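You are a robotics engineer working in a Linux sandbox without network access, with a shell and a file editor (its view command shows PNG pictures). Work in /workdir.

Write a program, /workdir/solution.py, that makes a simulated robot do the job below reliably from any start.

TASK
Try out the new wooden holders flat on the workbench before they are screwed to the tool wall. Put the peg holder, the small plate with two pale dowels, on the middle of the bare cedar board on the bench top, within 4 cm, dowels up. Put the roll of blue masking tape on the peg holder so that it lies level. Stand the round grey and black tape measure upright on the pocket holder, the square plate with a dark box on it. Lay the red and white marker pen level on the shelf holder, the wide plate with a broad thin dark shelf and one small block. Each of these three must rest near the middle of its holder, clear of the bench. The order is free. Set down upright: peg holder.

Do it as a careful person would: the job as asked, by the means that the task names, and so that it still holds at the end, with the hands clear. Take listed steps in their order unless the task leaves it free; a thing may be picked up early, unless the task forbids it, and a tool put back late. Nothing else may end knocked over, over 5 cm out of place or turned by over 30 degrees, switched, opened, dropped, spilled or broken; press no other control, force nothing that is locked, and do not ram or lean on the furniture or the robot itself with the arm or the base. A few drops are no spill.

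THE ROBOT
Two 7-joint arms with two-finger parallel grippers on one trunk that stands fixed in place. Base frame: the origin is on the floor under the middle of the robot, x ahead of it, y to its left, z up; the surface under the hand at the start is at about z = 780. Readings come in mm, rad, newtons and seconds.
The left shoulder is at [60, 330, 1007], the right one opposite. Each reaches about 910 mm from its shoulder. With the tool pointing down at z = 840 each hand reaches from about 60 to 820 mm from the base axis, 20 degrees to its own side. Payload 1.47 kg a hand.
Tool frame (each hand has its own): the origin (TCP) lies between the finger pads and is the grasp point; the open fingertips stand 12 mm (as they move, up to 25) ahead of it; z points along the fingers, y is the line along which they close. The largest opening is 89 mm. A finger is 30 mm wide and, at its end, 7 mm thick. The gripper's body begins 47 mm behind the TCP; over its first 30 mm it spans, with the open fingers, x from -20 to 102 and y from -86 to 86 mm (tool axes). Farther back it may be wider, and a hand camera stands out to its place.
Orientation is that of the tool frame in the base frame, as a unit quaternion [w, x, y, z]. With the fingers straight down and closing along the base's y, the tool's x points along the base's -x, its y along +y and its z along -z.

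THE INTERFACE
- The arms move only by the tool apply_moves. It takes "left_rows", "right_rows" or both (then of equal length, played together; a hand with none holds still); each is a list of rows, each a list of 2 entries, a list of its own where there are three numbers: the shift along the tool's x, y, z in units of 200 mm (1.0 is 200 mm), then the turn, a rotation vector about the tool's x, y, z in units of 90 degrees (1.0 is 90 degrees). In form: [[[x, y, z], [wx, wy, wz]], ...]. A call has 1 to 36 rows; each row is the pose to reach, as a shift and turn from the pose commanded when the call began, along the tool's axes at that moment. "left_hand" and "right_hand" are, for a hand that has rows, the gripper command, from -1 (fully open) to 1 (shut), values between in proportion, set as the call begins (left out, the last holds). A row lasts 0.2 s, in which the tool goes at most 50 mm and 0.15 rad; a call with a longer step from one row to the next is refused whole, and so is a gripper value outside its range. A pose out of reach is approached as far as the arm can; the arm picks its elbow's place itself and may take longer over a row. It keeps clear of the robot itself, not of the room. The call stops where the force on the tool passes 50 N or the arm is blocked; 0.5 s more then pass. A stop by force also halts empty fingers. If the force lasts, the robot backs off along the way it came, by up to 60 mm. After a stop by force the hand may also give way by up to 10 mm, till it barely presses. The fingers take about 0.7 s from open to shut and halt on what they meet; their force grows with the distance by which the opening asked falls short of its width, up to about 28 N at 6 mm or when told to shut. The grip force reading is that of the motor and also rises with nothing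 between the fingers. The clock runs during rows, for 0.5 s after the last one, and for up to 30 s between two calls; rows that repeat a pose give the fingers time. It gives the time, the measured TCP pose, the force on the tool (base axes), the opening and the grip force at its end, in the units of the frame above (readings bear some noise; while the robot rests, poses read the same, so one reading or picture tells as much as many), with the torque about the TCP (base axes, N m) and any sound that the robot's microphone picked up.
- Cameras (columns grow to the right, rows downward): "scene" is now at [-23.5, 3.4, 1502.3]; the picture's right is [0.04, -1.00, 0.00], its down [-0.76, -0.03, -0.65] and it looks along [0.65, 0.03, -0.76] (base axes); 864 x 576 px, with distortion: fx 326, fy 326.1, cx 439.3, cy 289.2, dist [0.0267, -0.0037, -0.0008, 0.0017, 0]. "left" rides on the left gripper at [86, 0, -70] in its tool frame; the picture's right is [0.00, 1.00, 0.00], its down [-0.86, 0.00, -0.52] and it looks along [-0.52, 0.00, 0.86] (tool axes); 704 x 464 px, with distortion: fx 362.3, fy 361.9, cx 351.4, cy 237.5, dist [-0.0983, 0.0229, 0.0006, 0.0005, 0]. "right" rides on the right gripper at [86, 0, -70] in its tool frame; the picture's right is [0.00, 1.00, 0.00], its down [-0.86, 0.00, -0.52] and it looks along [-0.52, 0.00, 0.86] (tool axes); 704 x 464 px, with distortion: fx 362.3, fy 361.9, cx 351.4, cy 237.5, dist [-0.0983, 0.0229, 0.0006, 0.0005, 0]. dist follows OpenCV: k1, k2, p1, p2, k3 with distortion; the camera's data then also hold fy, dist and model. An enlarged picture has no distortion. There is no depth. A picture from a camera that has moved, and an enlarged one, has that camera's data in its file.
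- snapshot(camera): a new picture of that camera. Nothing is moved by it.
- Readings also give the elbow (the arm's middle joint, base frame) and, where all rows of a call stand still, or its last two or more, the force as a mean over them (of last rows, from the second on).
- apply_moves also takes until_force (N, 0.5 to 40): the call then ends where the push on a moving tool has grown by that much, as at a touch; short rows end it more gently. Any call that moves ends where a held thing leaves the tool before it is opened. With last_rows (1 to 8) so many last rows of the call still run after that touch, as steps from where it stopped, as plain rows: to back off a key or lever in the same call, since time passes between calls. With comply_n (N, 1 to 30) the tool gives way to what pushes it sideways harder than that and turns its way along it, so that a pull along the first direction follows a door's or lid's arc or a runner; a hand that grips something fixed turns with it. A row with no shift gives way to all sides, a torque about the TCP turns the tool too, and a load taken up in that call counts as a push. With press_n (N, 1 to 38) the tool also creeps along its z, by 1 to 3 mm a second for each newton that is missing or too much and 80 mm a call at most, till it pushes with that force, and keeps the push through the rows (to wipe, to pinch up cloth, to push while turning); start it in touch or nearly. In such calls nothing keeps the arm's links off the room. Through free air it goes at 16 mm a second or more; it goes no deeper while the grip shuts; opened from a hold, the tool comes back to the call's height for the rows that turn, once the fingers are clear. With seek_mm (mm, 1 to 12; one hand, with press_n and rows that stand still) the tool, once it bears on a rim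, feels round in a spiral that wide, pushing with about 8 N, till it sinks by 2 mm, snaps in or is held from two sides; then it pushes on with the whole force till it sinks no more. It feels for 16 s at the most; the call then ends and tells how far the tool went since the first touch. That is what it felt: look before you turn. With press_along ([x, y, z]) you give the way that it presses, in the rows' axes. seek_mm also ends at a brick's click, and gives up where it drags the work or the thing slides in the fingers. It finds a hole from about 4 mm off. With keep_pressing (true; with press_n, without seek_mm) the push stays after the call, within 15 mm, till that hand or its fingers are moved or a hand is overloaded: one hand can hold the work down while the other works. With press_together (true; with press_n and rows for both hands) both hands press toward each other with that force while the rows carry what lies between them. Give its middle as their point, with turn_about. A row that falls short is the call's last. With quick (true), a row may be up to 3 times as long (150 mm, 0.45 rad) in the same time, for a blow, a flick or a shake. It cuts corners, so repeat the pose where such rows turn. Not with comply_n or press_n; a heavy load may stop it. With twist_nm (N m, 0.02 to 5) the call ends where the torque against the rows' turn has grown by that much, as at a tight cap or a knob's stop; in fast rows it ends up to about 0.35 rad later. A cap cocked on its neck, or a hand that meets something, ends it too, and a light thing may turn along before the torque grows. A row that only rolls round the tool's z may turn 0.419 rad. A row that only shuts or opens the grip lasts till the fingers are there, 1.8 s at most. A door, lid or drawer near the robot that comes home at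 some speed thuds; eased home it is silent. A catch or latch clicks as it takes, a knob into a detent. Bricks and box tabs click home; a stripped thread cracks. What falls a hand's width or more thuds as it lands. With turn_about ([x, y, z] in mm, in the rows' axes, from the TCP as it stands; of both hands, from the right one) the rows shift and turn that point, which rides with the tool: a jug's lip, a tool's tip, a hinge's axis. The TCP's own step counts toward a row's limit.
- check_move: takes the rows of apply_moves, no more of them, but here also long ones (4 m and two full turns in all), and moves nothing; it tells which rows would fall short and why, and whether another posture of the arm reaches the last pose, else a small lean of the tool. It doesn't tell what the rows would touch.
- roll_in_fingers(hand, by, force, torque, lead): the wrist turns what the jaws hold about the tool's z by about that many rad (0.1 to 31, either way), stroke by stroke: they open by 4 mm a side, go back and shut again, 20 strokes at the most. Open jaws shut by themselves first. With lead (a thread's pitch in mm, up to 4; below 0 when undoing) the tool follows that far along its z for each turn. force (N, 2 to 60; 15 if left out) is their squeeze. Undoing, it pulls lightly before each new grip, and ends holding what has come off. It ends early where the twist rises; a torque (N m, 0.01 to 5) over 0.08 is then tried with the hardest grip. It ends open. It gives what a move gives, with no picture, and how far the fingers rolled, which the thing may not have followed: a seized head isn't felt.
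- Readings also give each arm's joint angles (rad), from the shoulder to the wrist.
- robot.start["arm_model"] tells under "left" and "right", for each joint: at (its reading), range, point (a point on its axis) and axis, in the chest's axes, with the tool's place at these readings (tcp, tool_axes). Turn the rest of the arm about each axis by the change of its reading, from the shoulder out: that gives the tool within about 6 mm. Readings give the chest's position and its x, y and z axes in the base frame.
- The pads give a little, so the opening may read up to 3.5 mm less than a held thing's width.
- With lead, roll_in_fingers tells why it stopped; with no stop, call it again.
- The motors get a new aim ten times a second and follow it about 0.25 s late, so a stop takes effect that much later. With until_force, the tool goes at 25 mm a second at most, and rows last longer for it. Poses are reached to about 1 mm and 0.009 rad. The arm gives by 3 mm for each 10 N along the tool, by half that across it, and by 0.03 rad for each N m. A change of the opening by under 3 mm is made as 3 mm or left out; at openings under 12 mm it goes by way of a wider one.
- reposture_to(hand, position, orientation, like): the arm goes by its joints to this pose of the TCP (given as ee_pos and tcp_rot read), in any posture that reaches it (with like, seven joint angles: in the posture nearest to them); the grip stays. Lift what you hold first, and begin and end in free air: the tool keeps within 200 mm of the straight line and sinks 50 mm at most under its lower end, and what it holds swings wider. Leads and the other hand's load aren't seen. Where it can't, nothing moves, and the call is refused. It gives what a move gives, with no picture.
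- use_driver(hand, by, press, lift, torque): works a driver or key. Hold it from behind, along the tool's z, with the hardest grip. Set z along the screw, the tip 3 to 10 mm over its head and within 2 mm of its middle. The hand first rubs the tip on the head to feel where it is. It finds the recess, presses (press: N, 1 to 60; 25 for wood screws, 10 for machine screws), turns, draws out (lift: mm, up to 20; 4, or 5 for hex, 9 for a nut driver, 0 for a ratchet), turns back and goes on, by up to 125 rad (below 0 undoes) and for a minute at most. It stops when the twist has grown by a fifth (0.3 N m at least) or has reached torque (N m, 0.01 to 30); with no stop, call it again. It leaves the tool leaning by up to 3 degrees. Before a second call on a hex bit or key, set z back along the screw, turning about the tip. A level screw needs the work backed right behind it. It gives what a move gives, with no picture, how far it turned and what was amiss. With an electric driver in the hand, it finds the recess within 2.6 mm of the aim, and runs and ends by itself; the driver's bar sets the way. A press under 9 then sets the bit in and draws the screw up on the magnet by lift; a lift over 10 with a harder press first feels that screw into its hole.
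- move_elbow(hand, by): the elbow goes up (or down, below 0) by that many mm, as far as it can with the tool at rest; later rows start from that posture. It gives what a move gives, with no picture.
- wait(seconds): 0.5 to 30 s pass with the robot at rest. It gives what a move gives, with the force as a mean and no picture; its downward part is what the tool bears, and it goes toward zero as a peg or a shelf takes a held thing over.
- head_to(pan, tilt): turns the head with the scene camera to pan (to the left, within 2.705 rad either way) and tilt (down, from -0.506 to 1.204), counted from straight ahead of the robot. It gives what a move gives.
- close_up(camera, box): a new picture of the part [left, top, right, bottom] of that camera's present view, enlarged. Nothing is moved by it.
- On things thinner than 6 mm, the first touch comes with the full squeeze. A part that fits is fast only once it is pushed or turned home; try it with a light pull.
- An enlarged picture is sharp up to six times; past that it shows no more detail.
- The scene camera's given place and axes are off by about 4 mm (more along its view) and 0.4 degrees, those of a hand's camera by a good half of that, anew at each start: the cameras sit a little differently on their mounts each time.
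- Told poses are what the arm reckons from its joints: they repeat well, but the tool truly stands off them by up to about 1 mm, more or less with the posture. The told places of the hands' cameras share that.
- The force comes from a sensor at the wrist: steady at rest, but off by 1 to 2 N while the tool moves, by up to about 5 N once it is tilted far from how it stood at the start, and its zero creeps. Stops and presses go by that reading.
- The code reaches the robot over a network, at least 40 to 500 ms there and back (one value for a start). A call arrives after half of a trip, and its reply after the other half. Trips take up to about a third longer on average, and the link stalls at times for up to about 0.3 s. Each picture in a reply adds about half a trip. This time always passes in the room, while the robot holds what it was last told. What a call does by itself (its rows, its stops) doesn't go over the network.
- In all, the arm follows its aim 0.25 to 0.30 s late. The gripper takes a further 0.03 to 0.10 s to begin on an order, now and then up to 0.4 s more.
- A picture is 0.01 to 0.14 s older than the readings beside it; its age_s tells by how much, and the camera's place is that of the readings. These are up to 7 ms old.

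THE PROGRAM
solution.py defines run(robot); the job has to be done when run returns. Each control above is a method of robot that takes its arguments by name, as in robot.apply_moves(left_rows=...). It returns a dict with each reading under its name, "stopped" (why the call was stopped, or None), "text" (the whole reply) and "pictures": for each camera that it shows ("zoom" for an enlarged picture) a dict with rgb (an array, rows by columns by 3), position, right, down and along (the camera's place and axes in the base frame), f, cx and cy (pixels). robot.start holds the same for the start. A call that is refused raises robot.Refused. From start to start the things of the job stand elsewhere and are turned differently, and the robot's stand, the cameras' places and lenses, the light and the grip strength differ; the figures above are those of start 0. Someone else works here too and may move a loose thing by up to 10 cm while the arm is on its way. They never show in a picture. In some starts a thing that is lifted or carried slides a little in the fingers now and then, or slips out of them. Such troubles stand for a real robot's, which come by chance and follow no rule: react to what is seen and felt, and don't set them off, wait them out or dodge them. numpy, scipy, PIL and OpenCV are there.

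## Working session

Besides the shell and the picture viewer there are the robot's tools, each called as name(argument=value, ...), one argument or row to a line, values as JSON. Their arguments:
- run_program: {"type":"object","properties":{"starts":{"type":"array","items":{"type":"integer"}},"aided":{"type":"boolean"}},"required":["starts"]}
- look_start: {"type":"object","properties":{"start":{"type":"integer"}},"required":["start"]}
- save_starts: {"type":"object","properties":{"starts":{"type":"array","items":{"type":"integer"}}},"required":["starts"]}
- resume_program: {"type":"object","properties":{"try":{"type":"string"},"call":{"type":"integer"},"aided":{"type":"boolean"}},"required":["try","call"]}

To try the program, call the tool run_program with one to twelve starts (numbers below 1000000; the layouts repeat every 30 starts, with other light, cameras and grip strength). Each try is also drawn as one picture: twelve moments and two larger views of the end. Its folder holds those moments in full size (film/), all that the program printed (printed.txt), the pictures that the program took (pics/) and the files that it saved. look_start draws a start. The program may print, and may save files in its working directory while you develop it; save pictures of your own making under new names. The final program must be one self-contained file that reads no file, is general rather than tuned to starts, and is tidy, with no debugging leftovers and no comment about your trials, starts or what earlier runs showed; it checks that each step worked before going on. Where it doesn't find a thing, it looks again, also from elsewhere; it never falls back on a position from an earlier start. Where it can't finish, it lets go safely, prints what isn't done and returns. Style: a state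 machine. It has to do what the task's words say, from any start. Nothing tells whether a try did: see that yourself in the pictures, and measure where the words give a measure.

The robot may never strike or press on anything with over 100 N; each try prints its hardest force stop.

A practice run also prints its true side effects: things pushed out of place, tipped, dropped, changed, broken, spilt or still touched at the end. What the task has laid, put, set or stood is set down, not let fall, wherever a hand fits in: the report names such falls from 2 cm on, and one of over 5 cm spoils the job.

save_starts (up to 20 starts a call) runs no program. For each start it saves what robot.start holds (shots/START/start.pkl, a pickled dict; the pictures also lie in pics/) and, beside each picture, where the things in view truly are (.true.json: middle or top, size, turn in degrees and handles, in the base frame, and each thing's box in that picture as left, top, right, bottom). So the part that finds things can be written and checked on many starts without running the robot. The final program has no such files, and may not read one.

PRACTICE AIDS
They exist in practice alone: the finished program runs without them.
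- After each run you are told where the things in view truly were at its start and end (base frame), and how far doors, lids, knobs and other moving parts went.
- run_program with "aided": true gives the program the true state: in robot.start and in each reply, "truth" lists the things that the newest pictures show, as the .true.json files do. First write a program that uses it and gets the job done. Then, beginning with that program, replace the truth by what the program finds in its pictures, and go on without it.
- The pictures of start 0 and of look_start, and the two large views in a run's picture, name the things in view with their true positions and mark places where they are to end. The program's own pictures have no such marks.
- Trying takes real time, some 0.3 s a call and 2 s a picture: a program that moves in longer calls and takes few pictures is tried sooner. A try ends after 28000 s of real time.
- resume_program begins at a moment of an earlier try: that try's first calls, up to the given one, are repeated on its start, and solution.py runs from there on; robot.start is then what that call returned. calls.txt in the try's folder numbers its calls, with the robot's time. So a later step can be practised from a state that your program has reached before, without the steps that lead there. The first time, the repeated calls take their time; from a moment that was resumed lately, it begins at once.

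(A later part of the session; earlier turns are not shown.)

```bash
cd /workdir && cat src/50_view.py src/55_find.py
```

```text
# ---------------------------------------------------------------------------
# Pictures
# ---------------------------------------------------------------------------

# Brightness, warmth and redness from the logarithms of red, green and blue.
TONE_AXES = np.array([[1 / 3, 1 / 3, 1 / 3], [0.657, 0.257, -0.743], [0.807, -1.393, 0.607]], np.float32)
BENCH_TINT = np.array([0.5, 0.28, 0.0])     # roughly: red, green and blue over blue, as logarithms


class View:
    """One picture, without its distortion and in colours relative to the bench top's."""
    MARGIN = 24

    def __init__(self, picture, known, own=(), mount=np.eye(4)):
        """known: poses of the things found so far; own: corner points of convex bodies that ride with the camera;
        mount: the camera's true pose in the frame of its told one."""
        told = shift(*picture["position"])
        told[:3, :3] = Rotation.from_matrix([picture["right"], picture["down"], picture["along"]]).as_matrix().T
        self.camera = told @ mount
        self.eye, self.axes = self.camera[:3, 3], self.camera[:3, :3].T
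        self.focal = np.array([picture["f"], picture.get("fy", picture["f"])])
        middle = np.array([picture["cx"], picture["cy"]])
        rgb = np.asarray(picture["rgb"], np.float32)
        self.middle, self.size = middle + self.MARGIN, np.array(rgb.shape[1::-1]) + 2 * self.MARGIN
        lens, ideal = (np.vstack([np.c_[np.diag(self.focal), at], [0, 0, 1]]) for at in (middle, self.middle))
        columns, rows = cv2.initUndistortRectifyMap(
            lens, np.array(picture.get("dist", [0.0] * 5)), None, ideal, tuple(self.size.tolist()), cv2.CV_32FC1)
        self.open = (np.minimum(columns, rows) > 1) & (columns < rgb.shape[1] - 2) & (rows < rgb.shape[0] - 2)
        self.open &= ~self.covered(own, 5)
        self.open[[0, -1]] = self.open[:, [0, -1]] = False
        rgb = cv2.remap(rgb, columns, rows, cv2.INTER_LINEAR, borderMode=cv2.BORDER_REPLICATE)
        logs = np.log(cv2.GaussianBlur(rgb, (0, 0), 0.8) + 10)
        self.tones = logs @ TONE_AXES.T - self.bench_tone(logs, known)
        distances = [(((self.tones - np.float32(mean)) / np.float32(spread)) ** 2).sum(2)
                     for mean, spread in TONES.values()]
        self.likeness = np.dstack([1 / (1 + (each / 4.5) ** 3) for each in distances] + [np.zeros_like(distances[0])])
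        self.bare = self.shows("bench", 0.2) | self.shows("pale wood", 0.2)

    def shows(self, colour, least):
        return self.likeness[..., COLOURS.index(colour)] > least

    def project(self, points):
        local = (points - self.eye) @ self.axes.T
        return local[..., :2] / np.maximum(local[..., 2:], 5) * self.focal + self.middle

    def cast(self, pixels, z):
        """Where the pixels' sight lines come down to the height z."""
        rays = np.c_[(pixels - self.middle) / self.focal, np.ones(len(pixels))] @ self.axes
        return self.eye + rays * (z - self.eye[2]) / np.minimum(rays[:, 2:], -0.02)

    def read(self, image, pixels):
        """The image's values at the nearest pixels; beyond its frame, those of the border."""
        column, row = np.moveaxis(np.clip(np.rint(pixels), 0, self.size - 1).astype(int), -1, 0)
        return image[row, column]

    def covered(self, bodies, margin, filled=True):
        """Where the convex bodies, or their outlines alone, lie in the picture."""
        mask = np.zeros(self.size[::-1], np.uint8)
        for corners in bodies:
            hull = cv2.convexHull(np.rint(self.project(corners)).astype(np.int32))
            cv2.drawContours(mask, [hull], 0, 1, cv2.FILLED if filled else 1)
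        return cv2.dilate(mask, np.ones((2 * margin + 1,) * 2, np.uint8)) > 0

    def bench_tone(self, logs, known):
        """The tone of the bare bench top; where it is overexposed, its blue tells the most."""
        pixels = np.mgrid[3:self.size[0]:6, 3:self.size[1]:6].reshape(2, -1).T
        x, y, _ = self.cast(pixels, BENCH).T
        things = self.covered(bodies_of(known), 4)
        logs = self.read(logs, pixels)
        bare = self.read(self.open & ~things, pixels) & (x > 240) & (x < 980) & (np.abs(y) < 700)
        clipped = logs > np.log(258)
        logs = np.where(clipped[:, :1], np.maximum(logs, logs[:, 2:] + 0.7 * BENCH_TINT), logs)
        woody = (np.abs(np.diff(logs - BENCH_TINT)) < 0.2).all(1) & (logs.mean(1) > 3.8) & ~clipped[:, 2]
        for chosen in (bare & woody, woody, bare | True):
            if chosen.sum() > 100:
                return np.median(logs[chosen] @ TONE_AXES.T, 0)

    def colour_scores(self, shape, pose, offsets):
        """For the pose shifted by each offset: how well the colours within and round its outline agree."""
        eye = carry(inverse(pose), self.eye)
        faces = shape.shown_faces(eye, 150)
        scores = np.zeros(len(offsets))
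        for points, colours, weight, neutral in ((shape.faces[faces, 0], shape.face_colours[faces], 1.0, 0.35),
                                                 (*shape.outline(eye, 130, 7)[1:], -0.6, 0.2)):
            pixels = self.project(carry(pose, points) + offsets[:, None])
            column, row = np.moveaxis(np.clip(np.rint(pixels), 0, self.size - 1).astype(int), -1, 0)
            votes = (self.likeness[row, column, colours] - neutral) * self.open[row, column]
            scores += weight * votes.sum(1) / max(len(points), 1)
        return scores

    def unhidden(self, points, others):
        shown = self.read(self.open, self.project(points))
        for name, pose in others.items():
            shape, back = SHAPES[name], inverse(pose)
            eye, local = carry(back, self.eye), carry(back, points)
            passing = np.linalg.norm(np.cross(unit(local - eye), shape.centre - eye), axis=1) < shape.radius
            if passing.any():
                shown[passing] &= ~shape.hides(eye, local[passing] + 3 * unit(eye - local[passing]))
        return shown

    def edge_lines(self, shape, pose, others, reach):
        """Lines across the shape's visible edges: their points, their directions in the picture, how much each
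        step along them looks like such an edge, and the share of the edges that is in view."""
        chosen = shape.shown_edges(carry(inverse(pose), self.eye), 400)
        points = carry(pose, shape.edges[chosen, 0])
        along = self.project(points + shape.edges[chosen, 1] @ pose[:3, :3].T) - self.project(points)
        shown = self.unhidden(points, others)
        points, along, colours = points[shown], unit(along[shown]), shape.edge_colours[chosen[shown]]
        across = along[:, ::-1] * [1, -1]
        if not len(points):
            return points, across, np.zeros((0, 2 * reach + 1)), 0.0
        pixels = self.project(points)[:, None] + np.arange(-reach - 4, reach + 5)[:, None] * across[:, None]
        tones = sum(cv2.remap(self.tones, np.float32(pixels + side * along[:, None]), None, cv2.INTER_LINEAR)
                    for side in (-2, 0, 2)) / 3
        step = np.linalg.norm((tones[:, 5:-3] - tones[:, 3:-5]) * [0.9, 1.7, 2.2], axis=2)
        peak = cv2.dilate(step, np.ones((1, 7)))
        like = np.take_along_axis(self.read(self.likeness, pixels), colours[:, None, None], 2)[..., 0]
        like = np.maximum.reduce([like[:, :-8], like[:, 2:-6], like[:, 6:-2], like[:, 8:]])
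        strength = peak / (peak + 0.07) * (step / (peak + 1e-6)) ** 4 * (0.2 + 0.8 * like)
        return points, across, strength * self.read(self.open, pixels)[:, 4:-4], shown.mean()

    def fit(self, name, pose, others, freedom, axes=np.eye(3)):
        return self.judge(name, aligned([self], name, pose, others, freedom, axes), others)

    def judge(self, name, pose, others):
        shape = SHAPES[name]
        _, _, strength, in_view = self.edge_lines(shape, pose, others, 3)
        faces = shape.shown_faces(carry(inverse(pose), self.eye), 300)
        points = carry(pose, shape.faces[faces, 0])
        shown = self.unhidden(points, others)
        if len(strength) < 12 or shown.sum() < 12:
            return Sighting(pose)
        colours = shape.face_colours[faces][shown]
        like = self.read(self.likeness, self.project(points[shown]))[np.arange(len(colours)), colours]
        shares = np.bincount(colours, like)[colours] / np.bincount(colours)[colours]
        return Sighting(pose, np.exp(np.log(shares + 0.02).mean()), strength[:, 2:5].max(1).mean(), in_view)

    def standing_out(self, name, pose, others, lookalikes):
        """Share of the thing's visible outline that borders on bench or a known thing and is no lookalike's."""
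        on, outside, _ = SHAPES[name].outline(carry(inverse(pose), self.eye), 200, 8)
        on, outside = carry(pose, on), carry(pose, outside)
        borrowed = self.read(self.covered(bodies_of(lookalikes), 3, False), self.project(on))
        framed = self.read(self.bare | self.covered(bodies_of(others), 2), self.project(outside))
        shown = self.unhidden(on, others)
        return (shown & framed & ~borrowed).sum() / max(shown.sum(), 1)


def bodies_of(poses):
    return [body for name, pose in poses.items() for body in SHAPES[name].bodies(pose)]


def aligned(views, name, pose, others, freedom, axes=np.eye(3)):
    """The pose, moved till its edges lie on those in the pictures. freedom: how far it may be expected to shift
    along and turn about the axes."""
    shape = SHAPES[name]
    frame = shift(*carry(pose, shape.centre))
    frame[:3, :3] = axes
    own = inverse(frame) @ pose
    scale = np.mean([view.focal[0] / distance(frame, view.camera) for view in views])
    change = np.zeros(6)

    def moved(by):
        return frame @ shift(*by[:3]) @ turn(*by[3:]) @ own

    for reach in (round(4 + 7 * scale), round(3 + 3 * scale), 4):
        pose = moved(change)
        nudges = [moved(change + nudge) @ inverse(pose) for nudge in 0.2 * np.eye(6)]
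        strengths, rates = [], []
        for view in views:
            points, across, strength, _ = view.edge_lines(shape, pose, others, reach)
            steps = view.project(np.array([carry(nudge, points) for nudge in nudges])) - view.project(points)
            strengths.append(strength)
            rates.append((steps * across).sum(2).T / 0.2)
        if sum(map(len, strengths)) < 12:
            break
        change += settle_edges(np.vstack(strengths), np.vstack(rates), change, np.maximum(freedom, 1e-3))
    return moved(change)


def settle_edges(strength, rates, so_far, freedom):
    """The change of pose that brings the lines' middles onto strong edges, looking ever more narrowly."""
    reach = strength.shape[1] // 2
    places = np.arange(-reach, reach + 1)
    change = np.zeros(6)
    for width in np.repeat(np.geomspace(reach / 2, 1.2, 5), 3):
        pull = strength ** 2 * np.exp(-0.5 * ((places - (rates @ change)[:, None]) / width) ** 2)
        mass = pull.sum(1) + 1e-6
        weights = mass / (mass + 0.3) * (40 / len(mass)) / width ** 2
        change = np.linalg.solve(rates.T * weights @ rates + np.diag(freedom ** -2),
                                 rates.T @ (weights * (pull @ places) / mass) - so_far / freedom ** 2)
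    return change


@dataclass
class Sighting:
    pose: np.ndarray
    colour: float = 0.0     # share of the thing's visible faces that has its colours
    edges: float = 0.0      # how well the picture's edges bear out its outline
    in_view: float = 0.0    # share of its outline that nothing hides
    trust: float = 1.0      # less for a thing that turns up far off and doesn't stand out there

    @property
    def score(self):
        return self.trust * self.colour * self.edges * min(1.0, self.in_view / 0.5) ** 0.5


def hand_camera_mount(view, tool):
    """How a hand's camera sits on its mount, from where the pads of the wide open fingers show in its picture."""
    one = [np.linspace(*ends, 14) for ends in PAD_OUTLINE]
    lines = carry(tool, one + [each[::-1] * [1, -1, 1] for each in one])
    ends = view.project(lines[:, [0, -1]])
    outward = np.repeat(unit(ends[:, 1] - ends[:, 0])[:, ::-1] * [1, -1], 14, 0)
    brightness, offset = np.exp(view.tones[..., 0]), np.zeros(3)
    for step, count, width in ((1.0, 8, 2.5), (0.25, 5, 1.5)):
        offsets = offset + step * np.array(list(itertools.product(range(-count, count + 1), repeat=3)))
        pixels = view.project(lines.reshape(-1, 3) + offsets[:, None])
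        inner, outer = (cv2.remap(brightness, np.float32(pixels + side * width * outward), None, cv2.INTER_LINEAR)
                        for side in (-1, 1))
        contrast = (np.clip(outer - inner, 0, 1) / (outer + 0.2)).mean(1)
        offset = offsets[contrast.argmax()]
    return shift(*(view.axes @ -offset)) if contrast.max() > 0.15 else np.eye(4)


def scene_camera_mount(view, seen, true):
    """How the scene camera sits on its mount, from points as it placed them and as the hands' cameras did."""
    def mount(change):
        return shift(*(5 * change[:3])) @ turn(*(0.4 * change[3:]))

    def misfit(change):
        moved = carry(view.camera @ inverse(view.camera @ mount(change)), true)
        return np.r_[(view.project(moved) - view.project(seen)).ravel(), change]

    return mount(least_squares(misfit, np.zeros(6), loss="soft_l1").x)


# ---------------------------------------------------------------------------
# Finding things in pictures
# ---------------------------------------------------------------------------

# The order of the search, and the colour that gives each thing away.
MAIN_COLOUR = {"cedar board": "cedar", "pocket holder": "dark wood", "shelf holder": "dark wood",
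               "peg holder": "plate", "masking tape": "blue", "tape measure": "black", "marker pen": "red"}
FALLEN_ATTITUDES = {"tape measure": [turn(x=90)] + [turn(y=way) for way in (102, 128, 154, 180)],
                    "peg holder": [turn(x=way) for way in (-108, -90, 90, 118)],
                    "masking tape": [turn(x=way) for way in (30, 60, 90)],
                    "marker pen": [turn(y=way) for way in (-28, 28)]}
SUPPORTS = BENCH + np.array([0, PLATE, 2 * PLATE, BOX_TOP])
ON_A_SURFACE = np.array([15, 15, 0, 0, 0, 8.0])
ANYHOW = np.array([10, 10, 8, 10, 10, 8.0])
CAMERA_ERROR = np.array([1.5, 1.5, 1.5, 0.3, 0.3, 0.3])
IN_THE_FINGERS = {"marker pen": np.array([2, 1, 2, 0.5, 3, 1.5]), "tape measure": np.array([2, 1, 3, 0.5, 2, 1.0]),
                  "peg holder": np.array([3, 1, 4, 1.5, 3, 3.0]), "masking tape": np.array([4, 3, 5, 4, 5, 4.0])}


def grid(reach, step):
    marks = np.arange(-reach, reach + step / 2, step)
    return np.array([(x, y, 0.0) for x in marks for y in marks])


def turned_about(pose, point, rotation):
    return shift(*point) @ rotation @ shift(*-point) @ pose


def likeliest(view, name, poses, offsets, count):
    """Of all the poses shifted by all the offsets, a few unlike ones whose colours agree best with the picture."""
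    ranked = []
    for pose in poses:
        scores = view.colour_scores(SHAPES[name], pose, offsets)
        ranked.append((scores.max(), shift(*offsets[scores.argmax()]) @ pose))
    chosen = []
    for _, pose in sorted(ranked, key=lambda each: -each[0]):
        if len(chosen) < count and all(distance(pose, other) > 20 or angle_between(pose, other) > 25
                                       for other in chosen):
            chosen.append(pose)
    return chosen


def colour_seeds(view, name, others):
    """Places on the bench round which the thing's main colour shows, and not on another thing of that colour."""
    alike = bodies_of({other: pose for other, pose in others.items() if MAIN_COLOUR[other] == MAIN_COLOUR[name]})
    rows, columns = np.nonzero(view.shows(MAIN_COLOUR[name], 0.6) & view.open & ~view.covered(alike, 3))
    places = view.cast(np.c_[columns, rows], BENCH + 25)
    areas = (np.linalg.norm(places - view.eye, axis=1) / view.focal[0]) ** 2
    density, xs, ys = np.histogram2d(*places[:, :2].T, (np.arange(220, 1000, 10), np.arange(-750, 750, 10)),
                                     weights=areas)
    density = cv2.GaussianBlur(density, (0, 0), 2)
    seeds = []
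    while len(seeds) < 24 and density.max() > 5:
        i, j = np.unravel_index(density.argmax(), density.shape)
        seeds.append((xs[i] + 5, ys[j] + 5))
        density[max(0, i - 7):i + 8, max(0, j - 7):j + 8] = 0
    return seeds


def on_supports(view, name, pose, others):
    """The pose, moved along the sight line to each height at which something would bear the thing."""
    if name not in HOLDER_OF:
        return [pose]
    shape = SHAPES[name]
    heights = HeightMap(Bench(others).obstacles(name), 0)
    ray = carry(pose, shape.centre) - view.eye
    foot = carry(pose, shape.points)[:, 2].min()
    poses = []
    for support in SUPPORTS:
        moved = shift(*(ray * (support - foot) / min(ray[2], -1))) @ pose
        points = carry(moved, shape.points)
        under = heights.at(points[points[:, 2] < support + 6])
        if np.mean(np.abs(under - support) < 3) > 0.15:
            poses.append(moved)
    return poses or [pose]


def fit_resting(view, name, pose, others, reach=9):
    """The best fit within reach of the pose, with the thing staying at its height and slope."""
    middle = carry(pose, SHAPES[name].centre)
    turns = [turned_about(pose, middle, turn(z=by)) for by in ((0,) if name == "masking tape" else (0, -4, 4))]
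    pose, = likeliest(view, name, turns, grid(reach, 3), 1)
    return view.fit(name, pose, others, ON_A_SURFACE)


def best_of(sightings):
    return max(sightings, key=lambda each: each.score, default=Sighting(np.eye(4)))


def rather(usual, other, by=1.15):
    """The usual sighting, unless the other is clearly the better."""
    return other if other.score > by * usual.score + 0.02 else usual


def levelled(name, pose):
    """The pose, laid flat on the nearest support by the smallest turn."""
    shape = SHAPES[name]
    axis = np.abs(pose[2, :3]).argmax()
    up = pose[:3, axis] * np.sign(pose[2, axis])
    attitude = turn(*(unit(np.cross(up, [0, 0, 1])) * np.degrees(np.arccos(min(up[2], 1))))) @ pose
    x, y, _ = carry(pose, shape.centre)
    flat = [standing(name, attitude, x, y, support) for support in SUPPORTS]
    return min(flat, key=lambda each: distance(each, pose))


def unrolled(pose):
    """The pose, rolled about its x axis till its y axis is level."""
    return pose @ turn(x=np.degrees(np.arctan2(-pose[2, 1], pose[2, 2])))


def fit_jointly(views, name, pose, others, freedom):
    pose = aligned(views, name, pose, others, freedom)
    each = [view.fit(name, pose, others, CAMERA_ERROR) for view in views]
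    shares = np.array([sighting.in_view for sighting in each]) + 1e-6
    colour, edges = np.average([(sighting.colour, sighting.edges) for sighting in each], 0, shares)
    return Sighting(unrolled(pose) if name == "marker pen" else pose, colour, edges, shares.mean())


def find_near(view, name, pose, others):
    """Looks for the thing about where it is thought to be, at the same height and slope."""
    return rather(view.fit(name, pose, others, ON_A_SURFACE), fit_resting(view, name, pose, others, 21))


def find_aslant(views, name, pose, others):
    """Looks for the thing at about this pose: level on a support, unless it clearly lies aslant or higher up."""
    middle = carry(pose, SHAPES[name].centre)
    tilts = [turned_about(pose, middle, turn(*by)) for by in grid(14, 14)]
    aslant = best_of(fit_jointly(views, name, tilted, others, ANYHOW) for tilted in tilts)
    level = [fit_jointly(views, name, levelled(name, each), others, ON_A_SURFACE) for each in (pose, aslant.pose)]
    return rather(rather(*level), aslant, 1.15 if len(views) == 1 else 1.05)


def find_anywhere(view, name, others, attitude):
    """Looks all over the picture for the thing, turned to this attitude and then any way about the vertical."""
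    rough = []
    for x, y in colour_seeds(view, name, others):
        poses = [standing(name, turn(z=way) @ attitude, x, y, BENCH) for way in range(0, 360, 15)]
        rough += likeliest(view, name, poses, grid(64, 8), 2)

    def weighed(sighting):
        """Wood and black are common colours here, so such a thing has to stand out to be believed."""
        if name not in ("peg holder", "tape measure"):
            return sighting
        wooden = {other: pose for other, pose in others.items() if name == "peg holder" and other not in HOLDER_OF}
        share = view.standing_out(name, sighting.pose, others, wooden)
        return replace(sighting, trust=min(1.0, share / 0.7) ** 2 * min(1.0, sighting.in_view / 0.75))

    fits = (fit_resting(view, name, pose, others) for each in rough for pose in on_supports(view, name, each, others))
    best = best_of(weighed(each) for each in fits if each.score > 0.05)
    if not best.score:
        return best
    poses = [best.pose, best.pose @ turn(z=180)] if name == "peg holder" else [best.pose]
    return best_of(weighed(find_near(view, name, pose, others)) for pose in poses)


def find_fallen(view, name, others):
    """Looks all over the picture for the thing, in whatever way it may lie."""
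    rough = best_of(find_anywhere(view, name, others, each) for each in [np.eye(4), *FALLEN_ATTITUDES[name]])
    return replace(find_aslant([view], name, rough.pose, others), trust=rough.trust) if rough.score else rough


def find_in_two(views, name, others):
    """Looks for the thing, in whatever way and however high it may lie, in two pictures from different sides."""
    found = []
    for attitude in [np.eye(4), *FALLEN_ATTITUDES[name]]:
        fits = []
        for view, other in (views, views[::-1]):
            pose = find_anywhere(view, name, others, attitude).pose
            ray = carry(pose, SHAPES[name].centre) - view.eye
            rises = BENCH + np.arange(-6, 100, 2) - carry(pose, SHAPES[name].points)[:, 2].min()
            pose, = likeliest(other, name, [pose], np.outer(rises, ray / min(ray[2], -1)), 1)
            fits.append(fit_jointly(views, name, pose, others, ANYHOW))
        found.append(find_aslant(views, name, best_of(fits).pose, others))
    return rather(found[0], best_of(found[1:]), 1.0)


def find_in_hand(view, name, tool, taken, held):
    """Looks for the thing that the fingers hold: it may have slid down, and swung if it is held off its middle."""
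    pads, across = carry(tool, [0, 0, 15]), tool[:3, 1]
    down = unit(np.cross(across, np.cross(across, [0, 0, 1])))
    most = 24 if name in ("peg holder", "masking tape") else 0
    swings = [turned_about(tool @ taken, pads, turn(*(across * by))) for by in range(-most, most + 1, 3)]
    slides = np.array([by * down + aside * np.cross(across, down)
                       for by in range(-8, 3 * MOST_SLIDE[name], 2) for aside in (-3, 0, 3)])
    fits = (view.fit(name, pose, {}, IN_THE_FINGERS[name], tool[:3, :3])
            for pose in [tool @ taken, tool @ held, *likeliest(view, name, swings, slides, 2)])
    unmoved, before, *slid = (replace(each, in_view=3 * each.in_view) for each in fits)    # the fingers hide much
    return rather(best_of([unmoved, before]), best_of(slid))


def find_clutter(view, poses):
    """Points in whatever else stands on the bench: columns that show no bare bench over their whole height.
    Grey and black things are tools that lie flat."""
    other = view.open & ~view.bare & ~view.covered(bodies_of(poses), 6)
    other = cv2.morphologyEx(np.uint8(other), cv2.MORPH_OPEN, np.ones((5, 5))) > 0
    tools = view.shows("grey", 0.2) | view.shows("black", 0.2)
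    front = min(pose[0, 3] for pose in poses.values())
    points = np.mgrid[front + 60:1000:8, -700:700:8, BENCH + 5:BENCH + 96:10].reshape(3, -1, 10).transpose(1, 2, 0)
    pixels = view.project(points)
    filled = view.read(other, pixels) & ((points[..., 2] < BENCH + 36) | ~view.read(tools, pixels))
    return points[np.logical_and.accumulate(filled, axis=1) & filled[:, 1:2]]
```

```bash
cd /workdir && cat src/60_robot.py src/70_eyes.py
```

```text
# ---------------------------------------------------------------------------
# The robot's controls
# ---------------------------------------------------------------------------

class Body:
    """Moves the arms in poses of the base frame and keeps the newest readings."""
    ROWS_A_CALL = 26

    def __init__(self, robot):
        self.robot = robot
        self.readings = dict(robot.start)
        chest = np.array(robot.start["chest position"])
        self.arms = {hand: Arm(robot.start["arm_model"][hand], chest) for hand in HANDS}

    def call(self, control, **arguments):
        try:
            reply = getattr(self.robot, control)(**arguments)
        except self.robot.Refused:
            return {"stopped": "refused"}
        self.readings.update(reply)
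        return reply

    def tool(self, hand):
        w, x, y, z = self.readings[hand + "_tcp_rot"]
        pose = shift(*self.readings[hand + "_ee_pos"])
        pose[:3, :3] = Rotation.from_quat([x, y, z, w]).as_matrix()
        return pose

    def posture(self, hand):
        return np.array(self.readings[hand + "_joint angles"])

    def gap(self, hand):
        return self.readings[hand + "_finger_gap"]

    def rows(self, hand, poses):
        relative = inverse(self.tool(hand)) @ poses
        turns = rotation_vector(relative[:, :3, :3]) / (np.pi / 2)
        return [[(pose[:3, 3] / 200).tolist(), vector.tolist()] for pose, vector in zip(relative, turns)]

    def follow(self, hand, poses, mm=25.0, force=None):
        """Goes through the poses at mm a row, till a touch of that force if given. Tells whether it got there."""
        steps = evenly([self.tool(hand), *poses], mm, 6.0)
        guard = {} if force is None else {"until_force": force}
        for first in range(0, len(steps), self.ROWS_A_CALL):
            chunk = steps[first:first + self.ROWS_A_CALL]
            if self.call("apply_moves", **{hand + "_rows": self.rows(hand, chunk)}, **guard)["stopped"]:
                return False
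            if distance(self.tool(hand), chunk[-1]) > 10 or angle_between(self.tool(hand), chunk[-1]) > 3:
                return False
        return True

    def glide(self, hand, goal, mm=25.0, force=None):
        return self.follow(hand, [goal], mm, force)

    def set_gap(self, hand, gap):
        still = [[[0, 0, 0], [0, 0, 0]]] * 3
        self.call("apply_moves", **{hand + "_rows": still, hand + "_hand": 1 - 2 * gap / 89})

    def rise(self, hand):
        tool = self.tool(hand)
        if gripper_lowest(tool, 89) < TRANSIT - 10:
            self.glide(hand, transit_pose(self.arms[hand], tool), 40)

    def reposture(self, hand, posture, splits=2):
        """Takes the empty hand, high over the bench, to this posture, by halves if need be. Tells whether it did."""
        self.rise(hand)
        arm = self.arms[hand]
        pose = arm.pose(posture)
        x, y, z, w = Rotation.from_matrix(pose[:3, :3]).as_quat().tolist()
        reply = self.call("reposture_to", hand=hand, position=pose[:3, 3].tolist(), orientation=[w, x, y, z],
                          like=posture.tolist())
        if reply["stopped"] == "refused":
            halfway = (self.posture(hand) + posture) / 2
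            upward = line(arm.pose(halfway), transit_pose(arm, arm.pose(halfway)), 4)
            halfway = arm.follow(halfway[None], upward[None])[0][0, -1]
            return splits > 0 and all(self.reposture(hand, each, splits - 1) for each in (halfway, posture))
        return distance(self.tool(hand), pose) < 15

    def bring(self, hand, posture):
        """Takes one hand to this posture, with the other one out of its way. Tells whether it got there."""
        self.park(*(other for other in HANDS if other != hand))
        return self.reposture(hand, posture)

    def park(self, *hands):
        """Takes the hands out of the scene camera's view."""
        for hand in hands:
            if np.abs(self.posture(hand) - Arm.PARKED[0]).max() > 0.2:
                self.reposture(hand, Arm.PARKED[0])


# ---------------------------------------------------------------------------
# Looking at the bench
# ---------------------------------------------------------------------------

class Sight(enum.Enum):
    SEEN = enum.auto()
    HIDDEN = enum.auto()    # its place doesn't show
    GONE = enum.auto()      # its place shows, and it is neither there nor elsewhere in the picture


class Eyes:
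    """Takes pictures and keeps the bench's poses up to date with them."""
    SURE, GOOD, FAR_OFF, DOUBTFUL, FAINT = 0.55, 0.45, 0.42, 0.35, 0.28    # scores of sightings

    def __init__(self, body, bench):
        self.body, self.bench = body, bench
        self.scene = None       # the view of the last survey
        self.mounts, self.first_views = {"scene": np.eye(4)}, []
        for hand in HANDS:
            picture = body.readings["pictures"][hand]
            self.mounts[hand] = hand_camera_mount(View(picture, {}), body.tool(hand))
            self.first_views.append(self.hand_view(hand, picture))
        self.scene_picture = body.readings["pictures"]["scene"]

    def hand_view(self, hand, picture):
        fingers = finger_bodies(self.body.tool(hand), self.body.gap(hand))
        return View(picture, self.bench.poses, fingers, self.mounts[hand])

    def look(self, hand):
        return self.hand_view(hand, self.body.call("snapshot", camera=hand)["pictures"][hand])

    def look_from(self, hand, posture):
        """The empty hand's view from this posture, past its open fingers; None if it can't get there."""
        if not self.body.bring(hand, posture):
            return None
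        self.body.set_gap(hand, 89)
        return self.look(hand)

    def overview(self):
        """An enlarged picture of the whole bench top."""
        f, cx, cy = (self.scene_picture[key] for key in ("f", "cx", "cy"))
        rows, columns = np.shape(self.scene_picture["rgb"])[:2]
        half = min(0.72 * f, cx, columns - cx, 1.5 * cy, 1.5 * (rows - cy))
        box = [int(cx - half), int(cy - half / 1.5), int(cx + half), int(cy + half / 1.5)]
        return self.body.call("close_up", camera="scene", box=box)["pictures"]["zoom"]

    def scene_view(self, picture):
        return View(picture, self.bench.poses, mount=self.mounts["scene"])

    def survey(self):
        """Looks for all things with the scene camera, and returns those that are missing."""
        picture = self.overview()
        if self.first_views:
            self.align_scene_camera(self.scene_view(picture))
        self.scene = self.scene_view(picture)
        missing = [name for name in MAIN_COLOUR if self.locate(self.scene, name, name in HOLDER_OF) is Sight.GONE]
        if not missing and not len(self.bench.clutter):
            self.bench.clutter = find_clutter(self.scene, self.bench.poses)
        return missing

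    def align_scene_camera(self, view):
        """Makes the scene camera agree with what the hands' cameras saw at the start."""
        seen, true = [], []
        for name in MAIN_COLOUR:
            self.locate(view, name)
        for hand_view, (name, pose) in itertools.product(self.first_views, self.bench.poses.items()):
            sighting = find_near(hand_view, name, pose, self.bench.others(name))
            if sighting.score > self.GOOD and sighting.in_view > 0.6:
                seen.append(carry(pose, SHAPES[name].centre))
                true.append(carry(sighting.pose, SHAPES[name].centre))
        if seen:
            self.mounts["scene"] = scene_camera_mount(view, np.array(seen), np.array(true))
        self.first_views = []

    def locate(self, view, name, fallen=False):
        """Looks for the thing where it was, then all over the picture, then also as it may lie if it has fallen."""
        others, was = self.bench.others(name), self.bench.poses.get(name)
        best = near = Sighting(np.eye(4)) if was is None else find_near(view, name, was, others)
        if best.score < self.SURE:
            best = self.weigh(best, find_anywhere(view, name, others, near.pose))
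        if fallen and best.score < (self.SURE if was is None else self.DOUBTFUL):
            best = self.weigh(best, find_fallen(view, name, others))
        if best.score > self.FAINT and (best is not near or near.in_view > 0.4):
            self.bench.update(name, best.pose)
            return Sight.SEEN
        return Sight.HIDDEN if was is not None and view.judge(name, was, others).in_view < 0.5 else Sight.GONE

    def weigh(self, best, far):
        return rather(best, far) if far.score > self.FAR_OFF else best

    def check_seat(self, view, name):
        """Looks whether a thing that has been set down lies as it was meant to."""
        sighting = find_aslant([view], name, self.bench.poses[name], self.bench.others(name))
        if sighting.score > self.FAINT:
            self.bench.update(name, sighting.pose)

    def examine(self, view, name):
        """Finds out just how the thing lies, from a hand's picture together with that of the last survey."""
        views, others = [view, self.scene], self.bench.others(name)
        best = best_of([find_aslant(views, name, self.bench.poses[name], others), find_in_two(views, name, others)])
        if best.score > self.FAINT:
            self.bench.poses[name] = best.pose

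    def has_moved(self, view, name):
        """Whether a holder, which hand and load largely hide, is plainly no longer where it was."""
        was, others = self.bench.poses[name], self.bench.others(name)
        here = view.fit(name, was, others, np.array([1.5, 1.5, 0, 0, 0, 1]))
        if here.score > self.SURE:
            return False
        there = best_of([find_near(view, name, was, others), find_anywhere(view, name, others, was)])
        if there.score > max(self.FAR_OFF, 1.3 * here.score) and distance(there.pose, was) > 5:
            self.bench.update(name, there.pose)
            return True
        return here.in_view > 0.5 and here.score < 0.1

    def refresh(self, view, without):
        """Sharpens the poses of the other things that show well."""
        for name in self.bench.others(without):
            sighting = view.fit(name, self.bench.poses[name], self.bench.others(name), ON_A_SURFACE)
            if sighting.score > self.GOOD and sighting.in_view > 0.6:
                self.bench.update(name, sighting.pose)

    def load(self, view, hand, name, taken, held):
        """The pose in the tool frame of the load, which was so taken and last so held, and whether it is seen
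        there. The load is then masked in the view."""
        tool = self.body.tool(hand)
        sighting = find_in_hand(view, name, tool, taken, held)
        seen = sighting.score > self.FAINT
        pose = self.bench.poses[name] = sighting.pose if seen else tool @ held
        view.open &= ~view.covered(SHAPES[name].bodies(pose), 5)
        return inverse(tool) @ pose, seen
```

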